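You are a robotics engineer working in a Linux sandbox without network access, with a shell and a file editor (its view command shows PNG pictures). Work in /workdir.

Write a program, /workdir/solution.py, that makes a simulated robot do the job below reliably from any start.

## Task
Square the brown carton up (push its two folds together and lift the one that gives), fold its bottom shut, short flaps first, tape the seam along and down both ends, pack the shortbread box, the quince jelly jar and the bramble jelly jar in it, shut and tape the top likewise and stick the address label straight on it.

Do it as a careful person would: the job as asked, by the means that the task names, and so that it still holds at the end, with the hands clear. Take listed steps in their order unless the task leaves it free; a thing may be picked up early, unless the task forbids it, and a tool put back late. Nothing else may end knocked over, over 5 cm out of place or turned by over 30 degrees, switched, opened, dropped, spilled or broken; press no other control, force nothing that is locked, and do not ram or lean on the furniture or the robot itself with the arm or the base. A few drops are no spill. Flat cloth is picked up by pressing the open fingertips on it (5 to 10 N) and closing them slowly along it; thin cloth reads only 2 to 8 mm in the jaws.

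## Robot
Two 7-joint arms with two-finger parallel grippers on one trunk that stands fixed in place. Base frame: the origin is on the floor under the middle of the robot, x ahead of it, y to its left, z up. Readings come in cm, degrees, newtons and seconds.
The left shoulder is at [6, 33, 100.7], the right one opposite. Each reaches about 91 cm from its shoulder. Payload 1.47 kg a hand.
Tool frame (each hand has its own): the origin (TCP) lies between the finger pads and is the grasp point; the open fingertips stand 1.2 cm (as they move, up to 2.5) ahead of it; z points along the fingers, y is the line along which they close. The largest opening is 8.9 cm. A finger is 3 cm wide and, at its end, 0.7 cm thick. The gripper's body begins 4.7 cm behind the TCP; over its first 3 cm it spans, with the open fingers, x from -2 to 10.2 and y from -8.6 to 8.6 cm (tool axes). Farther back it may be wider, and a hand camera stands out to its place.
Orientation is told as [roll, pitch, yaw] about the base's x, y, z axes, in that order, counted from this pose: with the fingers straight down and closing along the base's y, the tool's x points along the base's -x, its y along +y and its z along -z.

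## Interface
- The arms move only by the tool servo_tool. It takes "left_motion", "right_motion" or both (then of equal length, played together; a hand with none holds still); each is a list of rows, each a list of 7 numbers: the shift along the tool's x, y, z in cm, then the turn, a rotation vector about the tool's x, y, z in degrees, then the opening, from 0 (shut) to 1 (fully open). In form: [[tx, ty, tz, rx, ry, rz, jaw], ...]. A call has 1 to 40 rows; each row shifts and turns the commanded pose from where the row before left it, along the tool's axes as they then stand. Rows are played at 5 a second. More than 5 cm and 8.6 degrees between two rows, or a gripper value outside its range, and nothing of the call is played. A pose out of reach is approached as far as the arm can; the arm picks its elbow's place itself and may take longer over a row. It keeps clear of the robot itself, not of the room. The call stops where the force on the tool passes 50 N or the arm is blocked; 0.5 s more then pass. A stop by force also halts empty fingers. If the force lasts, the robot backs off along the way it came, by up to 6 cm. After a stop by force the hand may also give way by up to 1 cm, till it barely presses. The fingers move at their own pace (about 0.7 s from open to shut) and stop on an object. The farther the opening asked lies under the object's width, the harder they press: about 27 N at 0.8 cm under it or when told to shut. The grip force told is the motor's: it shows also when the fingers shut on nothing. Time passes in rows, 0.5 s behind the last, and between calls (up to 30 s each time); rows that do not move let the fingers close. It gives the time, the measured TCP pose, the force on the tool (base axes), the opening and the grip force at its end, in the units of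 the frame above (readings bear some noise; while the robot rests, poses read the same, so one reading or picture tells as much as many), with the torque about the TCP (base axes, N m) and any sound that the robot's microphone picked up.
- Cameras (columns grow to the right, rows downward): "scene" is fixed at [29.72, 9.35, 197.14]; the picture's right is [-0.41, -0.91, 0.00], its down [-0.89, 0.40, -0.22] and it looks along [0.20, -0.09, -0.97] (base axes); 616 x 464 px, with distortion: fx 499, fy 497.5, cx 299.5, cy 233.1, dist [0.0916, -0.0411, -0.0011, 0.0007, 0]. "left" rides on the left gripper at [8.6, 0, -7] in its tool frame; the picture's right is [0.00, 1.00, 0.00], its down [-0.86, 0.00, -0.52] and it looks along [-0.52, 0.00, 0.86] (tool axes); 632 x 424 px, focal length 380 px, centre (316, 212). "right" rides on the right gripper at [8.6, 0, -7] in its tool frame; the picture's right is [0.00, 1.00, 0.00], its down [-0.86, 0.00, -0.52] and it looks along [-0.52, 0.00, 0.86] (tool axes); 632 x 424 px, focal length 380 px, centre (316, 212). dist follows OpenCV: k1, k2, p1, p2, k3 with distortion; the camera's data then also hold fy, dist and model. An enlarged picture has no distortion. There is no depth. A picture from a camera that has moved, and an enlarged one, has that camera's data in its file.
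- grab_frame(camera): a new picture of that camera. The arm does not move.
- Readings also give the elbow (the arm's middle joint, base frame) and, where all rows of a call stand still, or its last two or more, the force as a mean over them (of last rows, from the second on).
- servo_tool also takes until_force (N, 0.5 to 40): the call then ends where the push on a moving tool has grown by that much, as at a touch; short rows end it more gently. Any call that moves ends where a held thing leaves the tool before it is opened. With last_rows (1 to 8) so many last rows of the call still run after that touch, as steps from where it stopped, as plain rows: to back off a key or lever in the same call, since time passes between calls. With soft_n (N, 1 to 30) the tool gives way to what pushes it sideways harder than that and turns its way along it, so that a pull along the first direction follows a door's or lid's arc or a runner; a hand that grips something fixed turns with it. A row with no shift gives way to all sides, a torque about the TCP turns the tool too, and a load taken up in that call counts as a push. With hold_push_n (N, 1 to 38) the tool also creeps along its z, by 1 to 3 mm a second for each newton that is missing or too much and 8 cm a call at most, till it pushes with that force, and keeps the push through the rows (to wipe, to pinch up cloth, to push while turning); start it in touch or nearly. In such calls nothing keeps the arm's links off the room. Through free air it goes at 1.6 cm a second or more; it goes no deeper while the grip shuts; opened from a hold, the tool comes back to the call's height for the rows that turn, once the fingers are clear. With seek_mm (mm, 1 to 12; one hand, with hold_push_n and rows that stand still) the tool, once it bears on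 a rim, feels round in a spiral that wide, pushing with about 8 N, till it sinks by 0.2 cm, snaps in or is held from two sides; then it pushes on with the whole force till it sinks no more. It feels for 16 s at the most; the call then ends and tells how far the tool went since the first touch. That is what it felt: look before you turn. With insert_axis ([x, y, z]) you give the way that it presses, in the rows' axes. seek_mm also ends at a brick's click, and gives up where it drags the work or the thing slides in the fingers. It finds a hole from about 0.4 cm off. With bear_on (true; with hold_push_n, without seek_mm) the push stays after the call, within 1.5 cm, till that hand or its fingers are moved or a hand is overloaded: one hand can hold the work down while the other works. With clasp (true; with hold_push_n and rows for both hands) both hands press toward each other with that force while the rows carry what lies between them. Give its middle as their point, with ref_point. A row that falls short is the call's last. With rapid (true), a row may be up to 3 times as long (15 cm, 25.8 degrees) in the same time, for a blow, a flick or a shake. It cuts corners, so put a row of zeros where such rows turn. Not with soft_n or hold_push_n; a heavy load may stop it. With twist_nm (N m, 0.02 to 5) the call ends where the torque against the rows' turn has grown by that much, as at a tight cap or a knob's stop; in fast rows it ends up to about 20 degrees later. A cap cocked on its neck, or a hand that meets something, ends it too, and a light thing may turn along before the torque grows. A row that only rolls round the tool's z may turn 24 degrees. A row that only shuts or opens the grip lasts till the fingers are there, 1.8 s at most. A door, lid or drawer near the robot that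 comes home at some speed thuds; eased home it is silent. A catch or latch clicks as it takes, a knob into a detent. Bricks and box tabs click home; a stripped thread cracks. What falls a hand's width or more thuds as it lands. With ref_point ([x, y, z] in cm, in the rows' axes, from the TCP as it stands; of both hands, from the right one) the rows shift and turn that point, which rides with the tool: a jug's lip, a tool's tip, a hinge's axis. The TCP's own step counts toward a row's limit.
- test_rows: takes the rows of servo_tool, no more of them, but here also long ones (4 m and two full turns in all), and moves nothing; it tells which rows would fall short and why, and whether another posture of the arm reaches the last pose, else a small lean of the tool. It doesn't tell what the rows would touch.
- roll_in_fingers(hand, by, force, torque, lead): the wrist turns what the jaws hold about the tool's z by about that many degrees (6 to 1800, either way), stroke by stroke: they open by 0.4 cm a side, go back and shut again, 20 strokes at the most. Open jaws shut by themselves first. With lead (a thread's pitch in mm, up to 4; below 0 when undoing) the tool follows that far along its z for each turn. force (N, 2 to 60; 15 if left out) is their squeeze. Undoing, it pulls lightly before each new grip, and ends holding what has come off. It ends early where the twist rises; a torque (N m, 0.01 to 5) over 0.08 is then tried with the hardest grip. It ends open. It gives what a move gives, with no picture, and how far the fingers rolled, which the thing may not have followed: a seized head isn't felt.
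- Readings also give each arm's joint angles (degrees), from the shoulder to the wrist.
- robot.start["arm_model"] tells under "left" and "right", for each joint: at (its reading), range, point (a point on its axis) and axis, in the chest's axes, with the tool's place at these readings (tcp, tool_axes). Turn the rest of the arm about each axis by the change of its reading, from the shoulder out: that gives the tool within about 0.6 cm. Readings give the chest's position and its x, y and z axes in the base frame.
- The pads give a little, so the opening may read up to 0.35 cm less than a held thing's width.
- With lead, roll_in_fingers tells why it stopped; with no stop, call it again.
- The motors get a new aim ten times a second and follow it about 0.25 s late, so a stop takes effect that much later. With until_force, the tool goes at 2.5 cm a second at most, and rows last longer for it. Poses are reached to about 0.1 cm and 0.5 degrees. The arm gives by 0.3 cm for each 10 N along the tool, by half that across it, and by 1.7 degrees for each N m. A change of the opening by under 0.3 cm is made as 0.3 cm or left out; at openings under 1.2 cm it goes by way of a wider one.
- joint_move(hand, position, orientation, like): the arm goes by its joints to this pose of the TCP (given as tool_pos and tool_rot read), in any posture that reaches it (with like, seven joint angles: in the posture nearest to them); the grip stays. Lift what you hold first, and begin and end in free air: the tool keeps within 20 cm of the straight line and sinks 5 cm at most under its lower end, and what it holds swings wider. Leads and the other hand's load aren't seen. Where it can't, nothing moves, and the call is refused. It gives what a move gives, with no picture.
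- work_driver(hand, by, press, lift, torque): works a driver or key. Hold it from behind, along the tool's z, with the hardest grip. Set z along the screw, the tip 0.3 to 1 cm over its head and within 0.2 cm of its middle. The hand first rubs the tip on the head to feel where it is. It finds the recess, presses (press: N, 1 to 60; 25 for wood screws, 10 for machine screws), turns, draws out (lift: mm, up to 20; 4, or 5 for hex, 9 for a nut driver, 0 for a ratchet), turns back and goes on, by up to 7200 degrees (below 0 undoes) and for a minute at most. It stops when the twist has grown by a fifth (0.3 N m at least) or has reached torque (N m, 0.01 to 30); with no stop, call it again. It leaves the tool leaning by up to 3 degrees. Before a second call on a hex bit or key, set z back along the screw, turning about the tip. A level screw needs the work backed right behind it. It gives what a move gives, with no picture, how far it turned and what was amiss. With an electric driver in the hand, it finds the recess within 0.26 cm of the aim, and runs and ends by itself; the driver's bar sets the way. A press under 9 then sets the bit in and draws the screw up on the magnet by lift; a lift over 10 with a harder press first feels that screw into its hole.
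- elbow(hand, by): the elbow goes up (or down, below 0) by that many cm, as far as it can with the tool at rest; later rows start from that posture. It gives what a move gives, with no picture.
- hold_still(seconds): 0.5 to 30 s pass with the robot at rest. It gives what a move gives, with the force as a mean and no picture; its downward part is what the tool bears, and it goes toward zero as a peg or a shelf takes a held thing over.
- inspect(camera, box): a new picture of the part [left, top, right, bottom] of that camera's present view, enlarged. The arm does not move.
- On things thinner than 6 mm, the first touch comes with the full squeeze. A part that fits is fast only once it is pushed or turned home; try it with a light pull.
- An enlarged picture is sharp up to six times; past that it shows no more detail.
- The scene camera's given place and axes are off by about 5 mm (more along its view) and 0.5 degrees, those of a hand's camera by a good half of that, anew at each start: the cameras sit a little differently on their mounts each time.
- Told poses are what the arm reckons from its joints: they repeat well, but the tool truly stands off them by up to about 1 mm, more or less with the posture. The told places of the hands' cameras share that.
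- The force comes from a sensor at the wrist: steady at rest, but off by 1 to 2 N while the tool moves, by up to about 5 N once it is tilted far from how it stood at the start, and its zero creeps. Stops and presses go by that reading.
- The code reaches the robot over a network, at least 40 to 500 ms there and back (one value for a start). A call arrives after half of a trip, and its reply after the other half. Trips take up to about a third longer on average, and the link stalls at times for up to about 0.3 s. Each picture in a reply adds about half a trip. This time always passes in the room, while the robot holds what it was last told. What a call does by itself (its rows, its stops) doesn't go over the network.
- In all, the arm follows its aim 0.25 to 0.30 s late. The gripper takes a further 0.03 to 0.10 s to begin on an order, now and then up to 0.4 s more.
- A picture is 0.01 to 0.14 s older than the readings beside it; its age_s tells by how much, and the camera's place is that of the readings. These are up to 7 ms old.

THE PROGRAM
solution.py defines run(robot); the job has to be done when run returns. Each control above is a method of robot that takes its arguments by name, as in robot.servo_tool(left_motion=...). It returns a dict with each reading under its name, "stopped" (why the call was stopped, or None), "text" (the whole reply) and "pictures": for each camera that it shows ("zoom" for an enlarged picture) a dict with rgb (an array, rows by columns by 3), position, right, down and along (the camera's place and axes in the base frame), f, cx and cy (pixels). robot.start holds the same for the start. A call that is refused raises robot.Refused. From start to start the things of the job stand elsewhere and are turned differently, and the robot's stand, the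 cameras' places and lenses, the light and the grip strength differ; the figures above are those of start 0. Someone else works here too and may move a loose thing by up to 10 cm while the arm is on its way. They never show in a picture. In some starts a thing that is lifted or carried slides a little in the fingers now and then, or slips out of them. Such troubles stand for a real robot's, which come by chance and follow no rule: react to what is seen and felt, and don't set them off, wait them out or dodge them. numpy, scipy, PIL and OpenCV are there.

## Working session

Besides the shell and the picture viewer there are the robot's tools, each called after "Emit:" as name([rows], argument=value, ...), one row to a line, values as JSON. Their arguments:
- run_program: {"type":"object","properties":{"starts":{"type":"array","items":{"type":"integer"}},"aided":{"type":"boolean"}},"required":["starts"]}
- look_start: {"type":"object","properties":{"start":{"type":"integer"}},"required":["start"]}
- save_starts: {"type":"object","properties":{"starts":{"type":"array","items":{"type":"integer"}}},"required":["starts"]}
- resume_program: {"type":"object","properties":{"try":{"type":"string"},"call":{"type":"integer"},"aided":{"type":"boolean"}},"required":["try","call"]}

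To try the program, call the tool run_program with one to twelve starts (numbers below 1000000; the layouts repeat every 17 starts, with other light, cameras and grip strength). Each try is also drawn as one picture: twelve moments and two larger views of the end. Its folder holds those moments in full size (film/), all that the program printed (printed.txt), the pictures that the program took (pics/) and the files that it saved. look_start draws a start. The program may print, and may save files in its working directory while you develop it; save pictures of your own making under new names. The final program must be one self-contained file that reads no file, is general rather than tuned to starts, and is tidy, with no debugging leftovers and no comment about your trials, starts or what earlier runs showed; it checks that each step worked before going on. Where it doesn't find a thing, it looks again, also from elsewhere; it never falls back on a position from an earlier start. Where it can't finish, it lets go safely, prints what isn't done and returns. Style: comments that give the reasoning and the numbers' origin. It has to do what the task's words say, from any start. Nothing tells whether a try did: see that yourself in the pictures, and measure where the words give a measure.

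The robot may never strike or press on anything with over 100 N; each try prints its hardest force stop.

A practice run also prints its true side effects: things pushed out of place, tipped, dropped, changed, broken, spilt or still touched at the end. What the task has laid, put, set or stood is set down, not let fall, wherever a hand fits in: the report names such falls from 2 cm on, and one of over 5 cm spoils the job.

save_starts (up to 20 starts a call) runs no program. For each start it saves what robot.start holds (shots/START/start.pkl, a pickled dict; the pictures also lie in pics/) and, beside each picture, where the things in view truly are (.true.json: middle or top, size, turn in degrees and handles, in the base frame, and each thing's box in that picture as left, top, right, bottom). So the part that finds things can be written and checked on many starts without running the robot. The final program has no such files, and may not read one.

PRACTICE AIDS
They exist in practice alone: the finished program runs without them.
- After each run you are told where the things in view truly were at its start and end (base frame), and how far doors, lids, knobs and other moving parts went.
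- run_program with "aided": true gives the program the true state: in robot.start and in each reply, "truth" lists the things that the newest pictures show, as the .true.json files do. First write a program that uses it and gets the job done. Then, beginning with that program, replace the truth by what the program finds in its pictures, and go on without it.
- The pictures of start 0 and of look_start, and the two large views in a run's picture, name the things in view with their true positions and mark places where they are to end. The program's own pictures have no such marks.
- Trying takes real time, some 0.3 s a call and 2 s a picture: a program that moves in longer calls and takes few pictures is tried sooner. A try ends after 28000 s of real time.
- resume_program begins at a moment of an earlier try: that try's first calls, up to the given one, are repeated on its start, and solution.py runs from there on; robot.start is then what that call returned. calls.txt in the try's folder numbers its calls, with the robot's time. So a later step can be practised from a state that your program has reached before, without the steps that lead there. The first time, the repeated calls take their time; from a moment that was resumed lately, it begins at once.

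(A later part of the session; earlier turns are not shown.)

```bash
cd /workdir && ls && ls dev && cat dev/mk && cat dev/lib.py
```

```text
__pycache__
dev
pics
runs
shots
solution.py
start0
tmp
e1.py
e10.py
e11.py
e12.py
e13.py
e14.py
e15.py
e16.py
e2.py
e3.py
e4.py
e5.py
e6.py
e7.py
e8.py
e9.py
gunx.py
k1.py
k2.py
kin.py
lib.py
lib0.py
mk
mont.py
steps.py
#!/bin/bash
cd /workdir/dev; cat lib.py "$@" > ../solution.py; python3 -m py_compile ../solution.py
import math, time, json, warnings, re
warnings.simplefilter("ignore")
import numpy as np
import cv2
from scipy.spatial.transform import Rotation as Rot
from PIL import Image

R0 = np.diag([-1.0, 1.0, -1.0])
UP = np.array([0., 0., 1.])
def rpy(r, p, y):
    return Rot.from_euler('xyz', [r, p, y], degrees=True).as_matrix() @ R0
def to_rpy(R):
    return Rot.from_matrix(R @ R0).as_euler('xyz', degrees=True)
def unit(a):
    a = np.array(a, float); return a / np.linalg.norm(a)
def rot(axis, deg):
    return cv2.Rodrigues(unit(axis) * math.radians(deg))[0]
def V(*a): return np.array(a, float)
def sind(a): return math.sin(math.radians(a))
def cosd(a): return math.cos(math.radians(a))
def frame(z, x):
    z = unit(z); x = unit(np.array(x, float) - z * np.dot(x, z))
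    return np.column_stack([x, np.cross(z, x), z])
def tip_len(jaw):
    half = jaw * 4.44
    return -3.04 + math.sqrt(5.5 ** 2 - (half - 0.9) ** 2) + (0.07 if jaw < .2 else 0.05)
def tcp(tip, R, jaw):
    return np.array(tip, float) - R[:, 2] * tip_len(jaw)

class Bot:
    def __init__(s, robot):
        s.r = robot; s.last = robot.start; s.cmd = {}; s.verbose = True; s.T = {}; s.holding = False; s.joints = False
        s.jaw = {h: min(1, robot.start[h + '_grip_width'] / 8.88) for h in ('left', 'right')}
        for h in s.jaw:
            s.cmd[h] = s.pose(h)
            if robot.start[h + '_grasp_force'] > 5: s.jaw[h] = 0
    def pose(s, h):
        return np.array(s.last[h + '_tool_pos'], float), rpy(*s.last[h + '_tool_rot'])
    def force(s, h): return np.array(s.last[h + '_ft_force'])
    def show(s, tag='', hands=('left', 'right')):
        r = s.last
        print(f"[{r['t']}] {tag}", *[f"{h[0].upper()} {r[h+'_tool_pos']} {r[h+'_tool_rot']} F{r[h+'_ft_force']} T{r[h+'_torque']} w{r[h+'_grip_width']} j{[round(q) for q in r[h+'_joint angles']] if s.joints else ''}" for h in hands],
              *[l[:150] for l in r['text'].split('\n') if not l.startswith(('left_', 'right_', 'chest', 't:', 'left joints', 'right joints'))])
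    def move(s, left=None, right=None, step=4.0, turn=8.0, tag='', **kw):
        paths = {h: p for h, p in (('left', left), ('right', right)) if p is not None}
        rows = {h: [] for h in paths}; trail = {h: [] for h in paths}
        cur = {h: s.cmd[h] for h in paths}; jaw = dict(s.jaw)
        for k in range(max(len(p) for p in paths.values())):
            seg = {}; n = 1
            for h, path in paths.items():
                w = path[min(k, len(path) - 1)]; p, R = cur[h]
                rv = Rot.from_matrix(R.T @ w[1]).as_rotvec()
                if len(w) > 2 and w[2] is not None: jaw[h] = w[2]
                seg[h] = (np.array(w[0], float) - p, rv)
                n = max(n, math.ceil(max(np.linalg.norm(seg[h][0]) / step, math.degrees(np.linalg.norm(rv)) / turn) - 1e-6))
            for h, (d, rv) in seg.items():
                p, R = cur[h]; dR = cv2.Rodrigues(rv / n)[0]
                for i in range(n):
                    rows[h].append([float(x) for x in (*(R.T @ d / n), *np.degrees(rv / n), jaw[h])])
                    p, R = p + d / n, R @ dR; trail[h].append((p, R, jaw[h]))
                cur[h] = (p, R)
        N = len(next(iter(rows.values())))
        for i in range(0, N, 40):
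            s.last = s.r.servo_tool(**{h + '_motion': rows[h][i:i + 40] for h in rows}, **kw)
            bad = s.last['stopped'] or 'out of reach' in s.last['text'] or any(k in kw for k in ('hold_push_n', 'soft_n'))
            for h in rows:
                p, R, j = trail[h][min(N, i + 40) - 1]
                s.cmd[h] = s.pose(h) if bad else (p, R); s.jaw[h] = j
            if s.verbose or bad: s.show(tag, list(rows))
            if 'left the tool' in s.last['text'] and not s.holding:
                k = min(N - 1, i + int(re.search(r'in row (\d+)', s.last['text']).group(1)) - 1)
                return s.move(**{h: trail[h][k:] for h in rows}, step=step * 1.2, turn=turn * 1.05, **kw)
            if bad: return False
        return True
    def go(s, h, *pts, **kw): return s.move(**{h: list(pts)}, **kw)
    def shift(s, h, d, jaw=None, **kw): return s.go(h, (s.cmd[h][0] + V(*d), s.cmd[h][1], jaw), **kw)
    def grip(s, h, jaw): return s.go(h, *[(*s.cmd[h], jaw)] * 2)
    def joint(s, h, p, R, like=None):
        kw = {} if like is None else {'like': [float(x) for x in like]}
        s.last = s.r.joint_move(hand=h, position=[float(x) for x in p], orientation=[float(x) for x in to_rpy(R)], **kw)
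        s.cmd[h] = s.pose(h); s.show('joint ' + str(s.last[h + '_joint angles']), [h])
    def still(s, t=0.5):
        s.last = s.r.hold_still(seconds=t); s.show('still')
    def save(s, pic, name):
        Image.fromarray(pic['rgb']).save(name + '.png')
        json.dump({k: (v.tolist() if hasattr(v, 'tolist') else v) for k, v in pic.items() if k != 'rgb'}, open(name + '.json', 'w'))
    def snap(s, cam, name=None, box=None):
        r = s.r.grab_frame(camera=cam) if box is None else s.r.inspect(camera=cam, box=[int(x) for x in box])
        pic = r['pictures'][cam if box is None else 'zoom']
        if name: s.save(pic, name)
        s.truth(r, name); return pic
    def truth(s, r, tag=''):
        if not r.get('truth'): return
        new = {t['name'].replace('brown carton ', ''): t for t in r['truth']}; s.T.update(new)
        c = new.get('brown carton')
        print('   TRUTH', tag, (c['centre'], c['yaw'], c['tilt'], c['size']) if c else None,
              {''.join(w[0] for w in k.split()): t['now'] for k, t in sorted(new.items()) if 'now' in t})

def cam_pose(eye, target, up=(0, 0, 1)):
    a = unit(V(*target) - V(*eye)); r = unit(np.cross(a, up)); d = np.cross(a, r)
    Ct = np.column_stack([[0, 1, 0], [-0.8555, 0, -0.5178], [-0.5178, 0, 0.8555]])
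    R = Rot.from_matrix(np.column_stack([r, d, a]) @ Ct.T).as_matrix()
    return V(*eye) - R @ V(8.6, 0, -7), R
```

```bash
cd /workdir && cat dev/steps.py && cat dev/gunx.py && cat dev/e15.py && cat dev/e16.py
```

```text
TABLE = 74.0
X, Y = V(1, 0, 0), V(0, 1, 0)
SHOULDER = {'left': V(6, 33, 100.7), 'right': V(6, -33, 100.7)}
def heading(yaw): return V(cosd(yaw), sind(yaw), 0)

def ready(b):
    b.joint('right', V(45, -25, 100), rpy(0, 0, 180), [0, 0, 0, 105, 0, 75, 0])
    b.joint('left', V(45, 30, 100), rpy(0, 0, 180), [0, 0, 0, 105, 0, 75, 0])

def drag_flat(b, c, yaw, goal):
    """c: middle of the front wall; yaw: heading of the right fold from it"""
    m0, m1 = c + heading(yaw) * 6, goal - Y * 6
    h = min(SHOULDER, key=lambda k: np.linalg.norm(SHOULDER[k] - m0))
    turn = -90 - yaw
    R = rot(UP, -turn / 2) @ rpy(0, 15, 180)
    home = b.cmd[h]
    b.go(h, *[(tcp(m0 + UP * z, R, 1), R, 1) for z in (12, 2.6)])
    b.shift(h, (0, 0, -2), until_force=5, step=.5)
    p = b.cmd[h][0] - UP * .35; pts = [(p, R)]
    for k in (.25, .5, .75, 1):
        Q = rot(UP, turn * k); pts.append((m0 + (m1 - m0) * k + Q @ (p - m0), Q @ R))
    b.go(h, *pts, step=2, turn=5)
    b.go(h, (pts[-1][0] + UP * 8, pts[-1][1]), home)

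def square(b, c, yaw):
    e = heading(yaw); far = np.cross(UP, e)
    def brace(a, tilt=6, z=0):
        """left hand; a: where the inner corner of its fingertips stands along the carton"""
        R = frame(-UP * cosd(tilt) + e * sind(tilt), -e)
        return tcp(c + e * a + UP * (z + 3 * sind(tilt) - .05) + R[:, 0] * 1.5, R, .5), R, .5
    def lifter(a, z, tilt, gap):
        R = frame(-UP * cosd(tilt) - e * sind(tilt), far); j = gap / 8.88
        return tcp(c + e * a + UP * z - (e * cosd(tilt) - UP * sind(tilt)) * gap / 2, R, j), R, j
    G = 6; Z = .72
    b.move(left=[brace(-11.5, z=z) for z in (12, 2, 0.05)], right=[lifter(23.5, z, 13, G) for z in (12, 2, Z)])
    F = 26; give = .103
    b.move(left=[brace(-10.5 + F * give)], right=[lifter(22.5 - F * give, Z, 13, G)], step=.6)
    b.move(left=[brace(-10.5 + F * give)] * 2, right=[lifter(10.5 + 12 * cosd(t) - F * give, Z + 12 * sind(t), 13, G) for t in (8, 16)], step=.5)
    b.snap('scene', 'sq16')
    S = 10
    def notch(th, slide, push, press, tilt, gap=3.5):
        """the outer fingertip on the short wall, the inner one on the top; push and press: the arm's give"""
        a = gap * sind(tilt) / sind(th) * min(1, (th - 16) / 45)
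        return lifter(slide + 10.5 + (12 - a) * cosd(th) + .35 * sind(th) - push, .7 + (12 - a) * sind(th) - press, tilt, gap)
    L, Rr = [], []
    for th, F, s, tilt, gap in [(25, 17, 0, 14, 6), (35, 12, 1, 18, 5.5), (45, 10, 3, 22, 5), (55, 9, 5, 26, 4.5), (65, 8, 7, 28, 4), (75, 7, 9, 30, 3.5), (85, 6, S, 30, 3.5), (92, 6, S, 30, 3.5)]:
        tl = max(6, th - 64)
        L.append(brace(s - 10.5 + F * give + 3 * sind(tl) / math.tan(math.radians(th)) * (th > 60) - .3 * sind(th), tl))
        Rr.append(notch(th, s, F * give, 0, tilt, gap))
    b.move(left=L[:5], right=Rr[:5], step=1.2); b.snap('scene', 'sq65')
    b.move(left=L[5:], right=Rr[5:], step=1.2); b.snap('scene', 'sq92')
    b.move(right=[notch(92, S, .6, 1.3, 30)], step=.6); b.snap('scene', 'sq92b')
    b.move(left=[brace(S - 11.8, 28), brace(S - 14, 28, 3), brace(S - 17, 10, 20)], step=2); b.snap('scene', 'sq92c')
    b.move(left=[(V(45, 30, 100), rpy(0, 0, 180))])
    for th in (107, 122, 137):
        b.move(right=[notch(t, S, .5, np.interp(t, (92, 115, 148), (1.3, .7, .4)), min(30, 90 - t / 2)) for t in (th - 10, th - 5, th)], step=1); b.snap('scene', f'sq{th}')
    b.move(right=[notch(t, S, 0, 0, min(30, 90 - t / 2)) for t in (128, 117, 105, 92)] + [notch(88, S, -2, -4, 30)], step=1.5)
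    b.move(right=[(V(45, -25, 100), rpy(0, 0, 180))]); b.snap('scene', 'sqend')

def quarter_turn(b, c, yaw, goal, ahead, below, behind=1.5, squeeze=.9):
    """clasp the short walls and turn the near face up. c: the table point under the walls' middle;
    ahead, below: how far the carton reaches from there, away from the robot and down"""
    def hands(m, yaw, pitch, gap):
        e = heading(yaw); far = np.cross(UP, e); out = []
        for o in (-e, e):
            d = -UP * cosd(pitch) + far * sind(pitch); R = frame(d * cosd(15) - o * sind(15), o)
            out.append((tcp(m + o * (10.85 + gap) + R[:, 0] * 1.5, R, 0), R, 0))
        return out
    def play(states, **kw):
        H = [hands(*s) for s in states]; return b.move(left=[h[0] for h in H], right=[h[1] for h in H], **kw)
    far = np.cross(UP, heading(yaw)); m = c + UP * below - far * behind; A = ahead + behind
    play([(m + UP * 14 - far * 3, yaw, 45, 4), (m + UP * 8, yaw, 85, 2), (m, yaw, 85, 1.5)])
    play([(m, yaw, 85, -squeeze)], step=.8); b.snap('scene', 'qt0')
    path = []
    for k in np.linspace(0, 1, 7):
        a = 90 * k; path.append((V(*(m + (goal - m) * k)[:2], TABLE + below * cosd(a) + A * sind(a) + 1.2), yaw + (-90 - yaw) * k, 85 - a, -squeeze))
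    end = V(*goal[:2], TABLE + A - .1)
    play(path + [(end, -90, -5, -squeeze)], step=1.5); b.snap('scene', 'qt1')
    play([(end, -90, -5, 1)], step=.7)
    play([(end, -90, 0, 3), (end + UP * 14, -90, 0, 5)]); b.snap('scene', 'qt2')

def on_flap(hinge, o, a, r, R, jaw=0, extra=0):
    """hand pose whose fingertips lie on the outside of a flap folded in by a degrees, r from its hinge"""
    n = o * cosd(a) + UP * sind(a); d = UP * cosd(a) - o * sind(a)
    off = .35 + 1.5 * abs(R[:, 0] @ n) + (.6 + jaw * 4.44) * abs(R[:, 1] @ n) + extra
    return tcp(hinge + d * r + n * off, R, jaw), R, jaw
ROLLER = V(23.3, -3.17, 0); GRIP = V(2.8, 0, 0.2); BETA = 0
def gun_hand(roller, u, w):
    G = np.column_stack([u, np.cross(w, u), w])
    return roller + G @ (GRIP - ROLLER), frame(-w * cosd(BETA) + u * sind(BETA), -u)
def work(roller, t, a):
    return gun_hand(roller, -UP * cosd(a) + t * sind(a), np.cross(UP, t))
def roller_of(p, R):
    return p + R @ V(GRIP[0] - ROLLER[0], ROLLER[1], GRIP[2])
def gun(b, r=None):
    r = b.r.grab_frame(camera='scene'); p, R = b.pose('right')
    print('   GUN', [(t['name'], t['tilt'], np.round(R.T @ (V(*t['handles'][0]) - p), 1)) if 'gun' in t['name'] else t for t in r['truth'] if 'gun' in t['name'] or 'tape' in t['name']])
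def flat(b):
    b.snap('scene'); t = b.T['brown carton']; return V(*t['centre'][:2], TABLE), t['yaw']
def run(robot):
    b = Bot(robot); b.verbose = False; ready(b)
    drag_flat(b, *flat(b), V(61, 6, TABLE))
    square(b, *flat(b)); b.verbose = True; b.joints = True
    quarter_turn(b, *flat(b), V(62, 2, TABLE), 10.65, 6.35)
    print(b.T)
def run(robot):
    b = Bot(robot); b.joints = True
    b.move(left=[(b.cmd['left'][0] + V(0, 4, 14), b.cmd['left'][1])], right=[(b.cmd['right'][0] + V(-3, -4, 0), b.cmd['right'][1])])
    b.joint('right', V(55, -22, 102), rpy(0, 0, 90), [10, 10, 0, 105, 0, 75, -80])
    c = V(62.45, 1.75, 88.8); e = -Y
    Rs = [frame(-UP * cosd(15) - o * sind(15), o) for o in (-e, e)]
    def both(As, extra=0, **kw):
        P = [[on_flap(c + o * 10.5, o, a, 4.3, R, 0, extra) for a in As] for o, R in zip((-e, e), Rs)]
        b.move(left=P[0], right=P[1], **kw)
    both([0], 2.5); b.joints = False
    for a in (15, 30, 45, 60, 75, 90, 105, 120, 135, 145):
        both([a - 7, a], step=1); b.snap('scene')
    b.snap('scene', 'sf0')
    both([125, 105, 90], step=1); both([90], 12); b.snap('scene', 'sf1')
```

```bash
cd /workdir && cat dev/kin.py && cat dev/k1.py && cat dev/mont.py && ls runs | tail -10 && ls runs/025_start17
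```

```text
class Arm:
    """forward and inverse kinematics from robot.start['arm_model']"""
    def __init__(s, m, chest):
        s.q0 = np.radians(m['at']); s.lim = np.radians(m['range'])
        s.pt = np.array(m['point']) + chest; s.ax = np.array(m['axis']); s.ax /= np.linalg.norm(s.ax, axis=1)[:, None]
        s.tcp = np.array(m['tcp']) + chest; s.R = Rot.from_matrix(np.array(m['tool_axes']).T).as_matrix()
    def fk(s, q):
        R = np.eye(3); t = np.zeros(3); P = []; A = []
        for i in range(7):
            P.append(R @ s.pt[i] + t); A.append(R @ s.ax[i])
            Ri = cv2.Rodrigues(s.ax[i] * (q[i] - s.q0[i]))[0]
            t = R @ (s.pt[i] - Ri @ s.pt[i]) + t; R = R @ Ri
        return R @ s.tcp + t, R @ s.R, np.array(P), np.array(A)
    def ik(s, p, R, q, n=60, rest=None):
        q = np.array(q, float)
        for it in range(n):
            pp, RR, P, A = s.fk(q)
            e = np.r_[(p - pp) / 30, cv2.Rodrigues(R @ RR.T)[0].ravel()]
            if np.linalg.norm(e) < 1e-3: return q, True
            J = np.vstack([np.cross(A, pp - P).T / 30, A.T])
            dq = J.T @ np.linalg.solve(J @ J.T + 1e-3 * np.eye(6), e)
            m = np.abs(dq).max()
            q = np.clip(q + dq * min(1, 0.3 / m), s.lim[:, 0] + .05, s.lim[:, 1] - .05)
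        return q, False
import pickle, warnings
warnings.simplefilter('ignore')
exec(open('lib.py').read()); exec(open('kin.py').read())
st = pickle.load(open('../shots/0/start.pkl', 'rb'))
A = {h: Arm(st['arm_model'][h], V(*st['chest position'])) for h in ('left', 'right')}
np.set_printoptions(precision=1, suppress=True, linewidth=160)
def follow(h, q, poses, name=''):
    q = np.radians(q); p0, R0_ = A[h].fk(q)[:2]
    for p, R in poses:
        rv = Rot.from_matrix(R0_.T @ R).as_rotvec(); n = max(1, int(np.linalg.norm(rv) / .15), int(np.linalg.norm(p - p0) / 4)); ok = True
        for i in range(1, n + 1):
            q, k = A[h].ik(p0 + (p - p0) * i / n, R0_ @ cv2.Rodrigues(rv * i / n)[0], q); ok &= k
        print(name, 'ok ' if ok else 'BAD', p, np.degrees(q), 'elbow', A[h].fk(q)[2][3], 'wrist', A[h].fk(q)[2][5]); p0, R0_ = p, R
    return np.degrees(q)
import sys
from PIL import Image, ImageDraw
def mont(files, out, cols=2, scale=1.0):
    ims=[Image.open(f).convert('RGB') for f in files]
    ims=[i.resize((int(i.width*scale),int(i.height*scale)),Image.LANCZOS) for i in ims]
    w=max(i.width for i in ims); h=max(i.height for i in ims)
    W=Image.new('RGB',(w*cols,h*((len(ims)+cols-1)//cols)))
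    for k,(i,f) in enumerate(zip(ims,files)):
        ImageDraw.Draw(i).text((3,3),f.split('/')[-1],fill=(255,255,0))
        W.paste(i,((k%cols)*w,(k//cols)*h))
    W.save(out)
if __name__=='__main__':
    mont(sys.argv[3:], '/workdir/tmp/m.png', int(sys.argv[1]), float(sys.argv[2]))
016_start0
017_start0
018_start17
019_start17
020_start17
021_start17
022_start17
023_start17
024_start17
025_start17
calls.txt
film
film.png
pics
printed.txt
sf0.json
sf0.png
sf1.json
sf1.png
solution.py
```

View /workdir/start0/pics/000_scene.png

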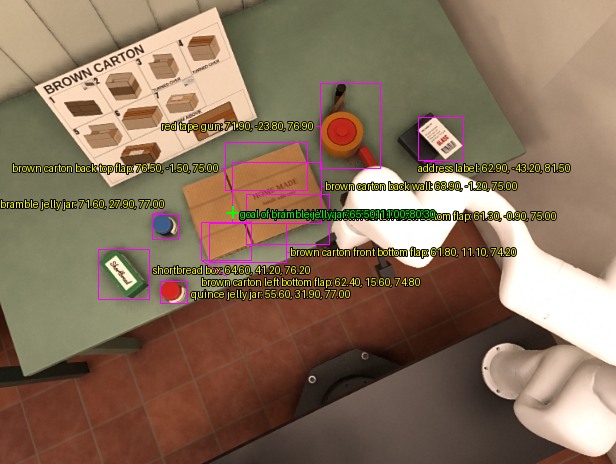

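View /workdir/runs/025_start17/film.png

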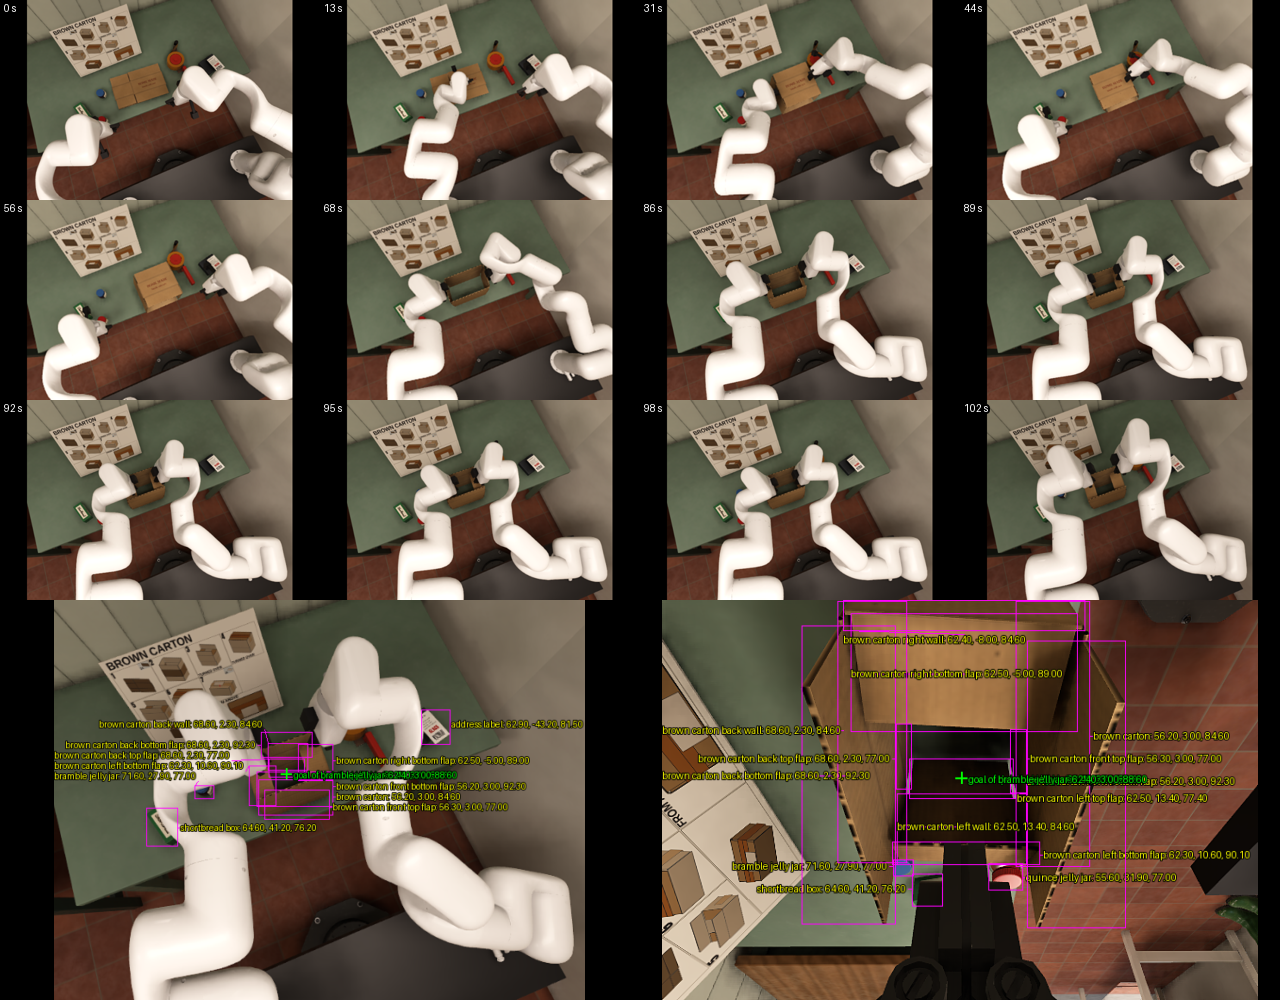

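```bash
cd /workdir && cat runs/025_start17/printed.txt | cut -c1-260 | tail -40; cat runs/025_start17/calls.txt | tail -8; cat shots/0/pics/*scene*.true.json 2>/dev/null | head -c 5000; ls shots/0 shots/0/*
```

```text
[72.8]  L [62.03, 21.36, 102.08] [0.2, -15.5, -90.3] F[-0.4, -0.6, 0.1] T[0.08, -0.05, -0.02] w0.0 j[28, 19, -27, 88, 25, 76, 86] R [58.45, -15.3, 89.98] [-6.5, -15.0, 92.0] F[-0.1, 0.0, -0.2] T[0.0, -0.01, 0.0] w0.0 j[159, -75, -85, 73, 107, -83, -38]
[80.9] joint [-107.7, -75.0, 63.3, 96.8, 70.6, 113.5, 57.9] R [54.98, -21.99, 101.95] [-0.2, -0.1, 90.0] F[-0.1, -0.2, 0.2] T[0.02, -0.03, 0.01] w0.0 j[-108, -75, 63, 97, 71, 114, 58]
[83.2]  L [62.4, 17.32, 95.51] [0.0, -15.1, -90.0] F[-0.1, -0.8, -0.1] T[0.11, -0.02, -0.02] w0.0 j[33, 23, -27, 93, 28, 67, 86] R [62.41, -13.64, 95.43] [0.1, -14.9, 89.8] F[-0.1, 0.3, 0.3] T[-0.07, -0.01, 0.0] w0.0 j[-115, -73, 78, 86, 88, 109, 69]
[84.9]  L [62.49, 13.72, 95.8] [0.0, -14.9, -89.9] F[-0.4, 3.3, -0.3] T[0.17, -0.02, -0.03] w0.0 j R [62.45, -10.02, 95.74] [0.1, -14.7, 89.6] F[0.0, -3.8, -0.5] T[-0.08, -0.04, -0.03] w0.0 j
   TRUTH None ([56.4, 2.4, 84.9], -91.0, 90, [21.0, 9.1, 0.4]) {'bbf': 0.0, 'btf': 0.0, 'bw': 95.8, 'fbf': 0.1, 'lbf': 13.1, 'ltf': 0.0, 'lw': 84.2, 'rbf': 12.6, 'rtf': -0.0, 'rw': 84.2}
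[86.3]  L [62.44, 12.29, 95.69] [0.0, -14.9, -89.9] F[-0.4, 3.3, 0.2] T[0.13, -0.04, -0.03] w0.0 j R [62.41, -8.61, 95.62] [0.1, -14.7, 89.6] F[-0.4, -4.2, 0.0] T[-0.04, -0.08, -0.01] w0.0 j
   TRUTH None ([56.2, 2.7, 84.7], -90.0, 90, [21.0, 9.1, 0.4]) {'bbf': 0.0, 'btf': 0.2, 'bw': 93.1, 'fbf': 0.1, 'ftf': 0.4, 'lbf': 32.6, 'ltf': 0.0, 'lw': 86.9, 'rbf': 21.4, 'rtf': -0.0}
[87.7]  L [62.46, 10.79, 95.2] [0.1, -15.1, -90.0] F[0.3, 1.4, 2.2] T[0.11, -0.03, -0.01] w0.0 j R [62.48, -7.33, 95.24] [-0.2, -15.0, 89.7] F[0.0, -3.1, 3.9] T[0.01, -0.06, -0.03] w0.0 j
   TRUTH None ([56.3, 3.6, 84.6], -90.0, 90, [21.0, 9.1, 0.4]) {'bbf': 0.0, 'btf': 0.2, 'bw': 93.2, 'fbf': 0.1, 'ftf': 0.4, 'lbf': 47.9, 'ltf': 0.0, 'lw': 86.8, 'rbf': 27.0}
[89.1]  L [62.4, 9.7, 94.05] [0.0, -15.1, -90.0] F[0.5, 1.3, 1.7] T[0.09, -0.03, -0.01] w0.0 j R [62.5, -6.1, 94.23] [-0.2, -15.0, 89.8] F[0.5, -1.7, 4.1] T[0.04, -0.03, 0.0] w0.0 j
   TRUTH None ([56.3, 3.6, 84.6], -90.0, 90, [21.0, 9.1, 0.4]) {'bbf': 0.0, 'btf': 0.1, 'bw': 93.2, 'fbf': 0.1, 'ftf': 0.6, 'lbf': 61.7, 'ltf': 0.0, 'lw': 86.8, 'rbf': 45.5}
[90.6]  L [62.45, 8.99, 92.76] [-0.1, -15.0, -90.0] F[-0.8, 1.3, 2.5] T[0.18, 0.01, -0.02] w0.0 j R [62.47, -5.28, 92.91] [-0.2, -15.1, 89.8] F[0.9, -0.6, 4.0] T[0.03, -0.08, -0.03] w0.0 j
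   TRUTH None ([56.3, 3.6, 84.6], -90.0, 90, [21.0, 9.1, 0.4]) {'bbf': 0.0, 'btf': 0.1, 'bw': 93.1, 'fbf': 0.1, 'ftf': 0.6, 'lbf': 75.4, 'ltf': 0.0, 'lw': 86.9, 'rbf': 64.6}
[92.0]  L [62.48, 8.76, 92.1] [0.0, -15.0, -90.0] F[0.2, 1.4, 3.0] T[0.08, -0.07, -0.01] w0.0 j R [62.49, -4.99, 92.2] [-0.1, -15.2, 89.9] F[-0.3, 0.5, 4.2] T[0.05, -0.01, 0.0] w0.0 j
   TRUTH None ([56.3, 3.6, 84.6], -90.0, 90, [21.0, 9.1, 0.4]) {'bbf': 0.0, 'btf': 0.1, 'bw': 93.1, 'fbf': 0.1, 'ftf': 0.6, 'lbf': 84.3, 'ltf': 0.0, 'lw': 86.9, 'rbf': 74.4}
[93.3]  L [62.45, 8.59, 91.38] [0.1, -15.0, -90.0] F[0.0, 0.8, 3.1] T[0.16, 0.01, -0.03] w0.0 j R [62.48, -4.89, 91.77] [-0.4, -15.0, 90.0] F[0.7, 0.5, 9.6] T[-0.1, -0.03, -0.02] w0.0 j
   TRUTH None ([56.3, 3.6, 84.6], -90.0, 90, [21.0, 9.1, 0.4]) {'bbf': 0.0, 'btf': 0.0, 'bw': 93.1, 'fbf': 0.1, 'ftf': 0.6, 'lbf': 93.2, 'ltf': 0.0, 'lw': 86.9, 'rbf': 87.6}
[94.7]  L [62.42, 8.54, 90.48] [0.0, -15.1, -90.0] F[-0.2, 0.1, 2.9] T[0.14, 0.02, -0.03] w0.0 j R [62.52, -4.86, 90.82] [-0.4, -15.0, 90.0] F[0.9, 0.0, 8.2] T[-0.02, -0.12, -0.01] w0.0 j
   TRUTH None ([56.3, 3.6, 84.6], -90.0, 90, [21.0, 9.1, 0.4]) {'bbf': 0.0, 'btf': 0.2, 'bw': 93.1, 'fbf': 0.1, 'ftf': 0.4, 'lbf': 104.0, 'ltf': 0.0, 'lw': 86.9, 'rbf': 118.8}
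[96.1]  L [62.45, 8.7, 89.55] [0.1, -15.2, -90.1] F[0.1, -0.9, 2.9] T[0.12, -0.05, -0.02] w0.0 j R [62.41, -4.9, 89.63] [-0.2, -15.1, 90.1] F[0.3, 2.1, 5.4] T[0.02, -0.05, -0.01] w0.0 j
   TRUTH None ([56.3, 3.6, 84.6], -90.0, 90, [21.0, 9.1, 0.4]) {'bbf': 0.0, 'btf': 0.1, 'bw': 93.1, 'fbf': 0.1, 'ftf': 0.5, 'lbf': 114.7, 'ltf': 0.0, 'lw': 86.9, 'rbf': 143.4}
[97.5]  L [62.42, 8.97, 88.85] [0.0, -15.2, -90.1] F[0.2, -1.1, 2.8] T[0.11, -0.01, -0.02] w0.0 j R [62.39, -5.15, 88.95] [-0.1, -15.1, 90.1] F[0.2, 2.8, 3.7] T[0.02, -0.04, -0.01] w0.0 j
   TRUTH None ([56.3, 3.6, 84.6], -90.0, 90, [21.0, 9.1, 0.4]) {'bbf': 0.0, 'btf': 0.1, 'bw': 93.2, 'fbf': 0.1, 'ftf': 0.5, 'lbf': 123.2, 'ltf': 0.0, 'lw': 86.8, 'rbf': 155.5}
   TRUTH sf0 ([56.3, 3.6, 84.6], -90.0, 90, [21.0, 9.1, 0.4]) {'bbf': 0.0, 'btf': 0.1, 'bw': 93.2, 'fbf': 0.1, 'ftf': 0.5, 'lbf': 123.2, 'ltf': 0.0, 'lw': 86.8, 'rbf': 155.6}
[100.0]  L [62.45, 8.71, 91.97] [0.0, -15.1, -90.0] F[0.2, -1.5, 1.0] T[0.13, 0.01, -0.03] w0.0 j R [62.42, -5.11, 91.88] [0.1, -14.9, 89.8] F[-0.2, 0.3, 0.2] T[-0.07, -0.04, -0.02] w0.0 j
[102.2]  L [62.42, 8.62, 103.88] [-0.1, -15.1, -90.0] F[-0.3, -0.4, 0.0] T[0.06, -0.02, -0.02] w0.0 j R [62.47, -5.06, 103.91] [0.1, -14.9, 89.8] F[-0.3, 0.2, 0.1] T[-0.04, -0.04, -0.02] w0.0 j
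   TRUTH sf1 ([56.2, 3.0, 84.6], -90.0, 90, [21.0, 9.1, 0.4]) {'bbf': 0.0, 'btf': 0.2, 'bw': 93.2, 'fbf': 0.1, 'ftf': 0.7, 'lbf': 66.3, 'ltf': 0.0, 'lw': 86.8, 'rbf': 86.5}
60 96.1 s servo_tool
61 96.3 s grab_frame
62 97.5 s servo_tool
63 97.7 s grab_frame
64 98.0 s grab_frame
65 100.0 s servo_tool
66 102.2 s servo_tool
67 102.3 s grab_frame
{"time_s": 0.0, "things": [{"name": "brown carton", "centre": [69.4, 10.8, 74.2], "size": [21.0, 9.1, 0.4], "yaw": -93.0, "tilt": 0, "foot_top_z": [74.0, 74.3]}, {"name": "shortbread box", "centre": [64.6, 41.2, 76.2], "size": [11.0, 5.0, 4.5], "yaw": -163.0, "tilt": 0, "foot_top_z": [74.0, 78.5], "box": [98, 249, 149, 299]}, {"name": "brown carton inside", "top": [65.5, 11.0, 80.3], "size": [19.8, 10.8], "yaw": -93.0}, {"name": "quince jelly jar", "centre": [55.6, 31.9, 77.0], "size": [5.2, 5.2, 6.0], "yaw": -65.0, "tilt": 0, "foot_top_z": [74.0, 80.0], "box": [160, 281, 187, 303]}, {"name": "bramble jelly jar", "centre": [71.6, 27.9, 77.0], "size": [5.2, 5.2, 6.0], "yaw": -4.0, "tilt": 0, "foot_top_z": [74.0, 80.0], "box": [152, 214, 178, 239]}, {"name": "address label", "centre": [62.9, -43.2, 81.5], "size": [5.6, 10.0, 0.0], "yaw": -75.0, "tilt": 0, "foot_top_z": [81.4, 81.6], "box": [418, 117, 463, 160]}, {"name": "brown carton back bottom flap", "centre": [61.3, -0.9, 75.0], "handles": [[58.9, -4.2, 75.0]], "moves": "turns", "axis": [-0.04, -1.0, 0.0], "pivot": [64.3, -1.0, 75.0], "now": 0.0, "shut_open": [90.0, 0.0], "box": [246, 194, 329, 244]}, {"name": "brown carton back wall", "centre": [68.9, -1.2, 75.0], "moves": "turns", "axis": [-1.0, 0.04, 0.0], "pivot": [68.4, -11.7, 74.8], "now": 178.0, "shut_open": [90.0, 0.0], "box": [232, 162, 321, 223]}, {"name": "brown carton front bottom flap", "centre": [61.8, 11.1, 74.2], "handles":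 [[59.7, 14.6, 74.2]], "moves": "turns", "axis": [0.04, 1.0, 0.0], "pivot": [64.9, 11.0, 74.2], "now": 0.0, "shut_open": [90.0, 0.0], "box": [209, 223, 286, 262]}, {"name": "brown carton left bottom flap", "centre": [62.4, 15.6, 74.8], "handles": [[60.1, 13.8, 74.8]], "moves": "turns", "axis": [-0.04, -1.0, 0.03], "pivot": [65.4, 15.5, 74.8], "now": 0.0, "shut_open": [90.0, 0.0], "box": [201, 222, 251, 260]}, {"name": "red tape gun", "centre": [71.9, -23.8, 76.9], "size": [30.7, 12.5, 5.8], "yaw": 5.0, "tilt": 0, "foot_top_z": [74.0, 79.8], "handles": [[62.7, -26.3, 76.9]], "box": [320, 83, 380, 168]}, {"name": "brown carton back top flap", "centre": [76.5, -1.5, 75.0], "handles": [[78.7, -1.6, 75.0]], "moves": "turns", "axis": [0.04, 1.0, 0.0], "pivot": [73.4, -1.4, 75.0], "now": 0.0, "shut_open": [90.0, 0.0], "box": [225, 142, 307, 190]}]}shots/0/start.pkl

shots/0:
pics
start.pkl

shots/0/pics:
000_left.json
000_left.png
000_left.true.json
000_right.json
000_right.png
000_right.true.json
000_scene.json
000_scene.png
000_scene.true.json
```

```bash
cd /workdir && ls runs/001* runs/002* | head -60; ls pics tmp | head -60
```

```text
runs/002_start0:
c0.json
c0.png
c1.json
c1.png
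calls.txt
card.json
card.png
card1.json
card1.png
film
film.png
g0.json
g0.png
g1.json
g1.png
g2.json
g2.png
g3.json
g3.png
gun.json
gun.png
l0.json
l0.png
l1.json
l1.png
pics
printed.txt
sc1.json
sc1.png
solution.py
pics:

tmp:
card.png
m.png
m0.png
m1.png
m2.pngls: cannot access 'runs/001*': No such file or directory
```

View /workdir/tmp/card.png

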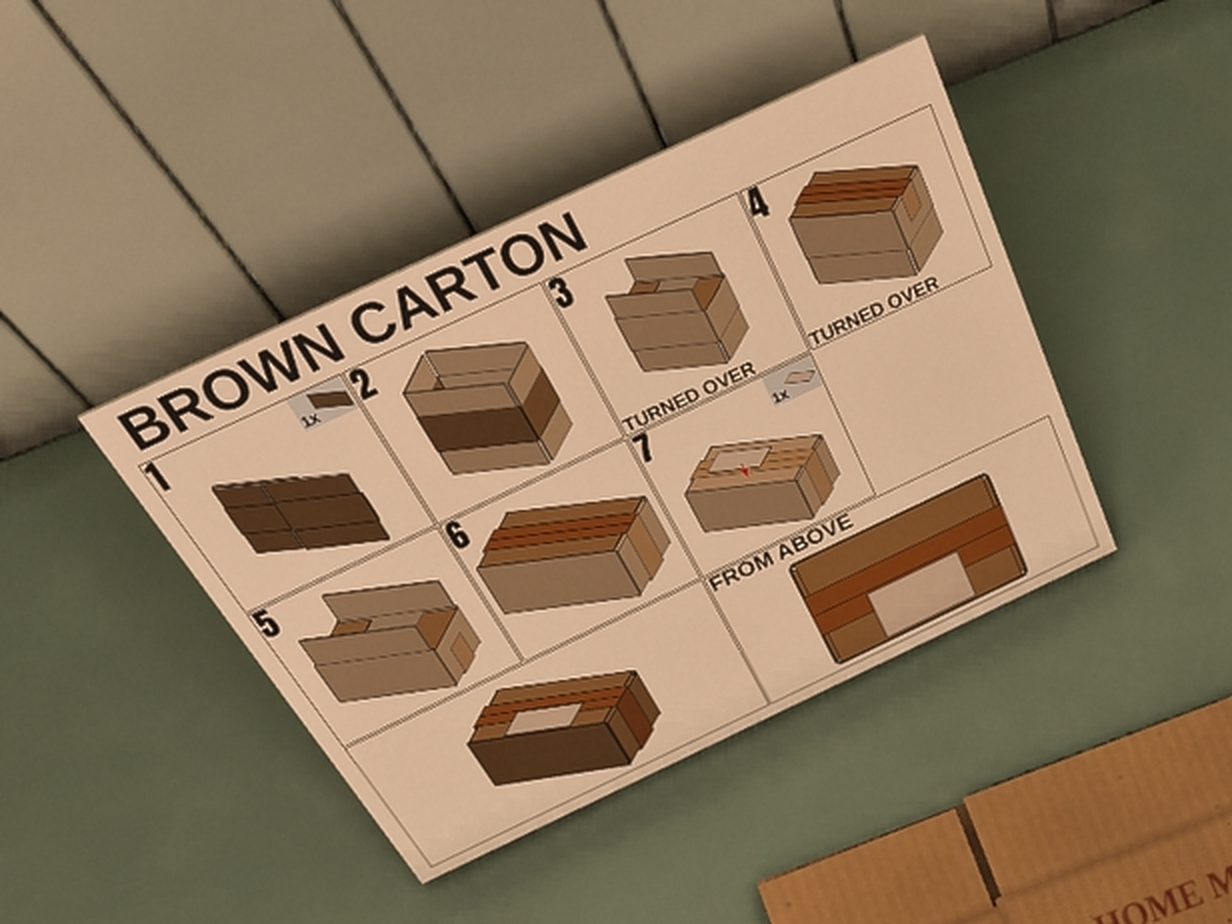

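```bash
cd /workdir && python3 dev/mont.py 2 1 runs/002_start0/g0.png runs/002_start0/g1.png runs/002_start0/g2.png runs/002_start0/g3.png runs/002_start0/l0.png runs/002_start0/l1.png
```

```text
(no output)
```

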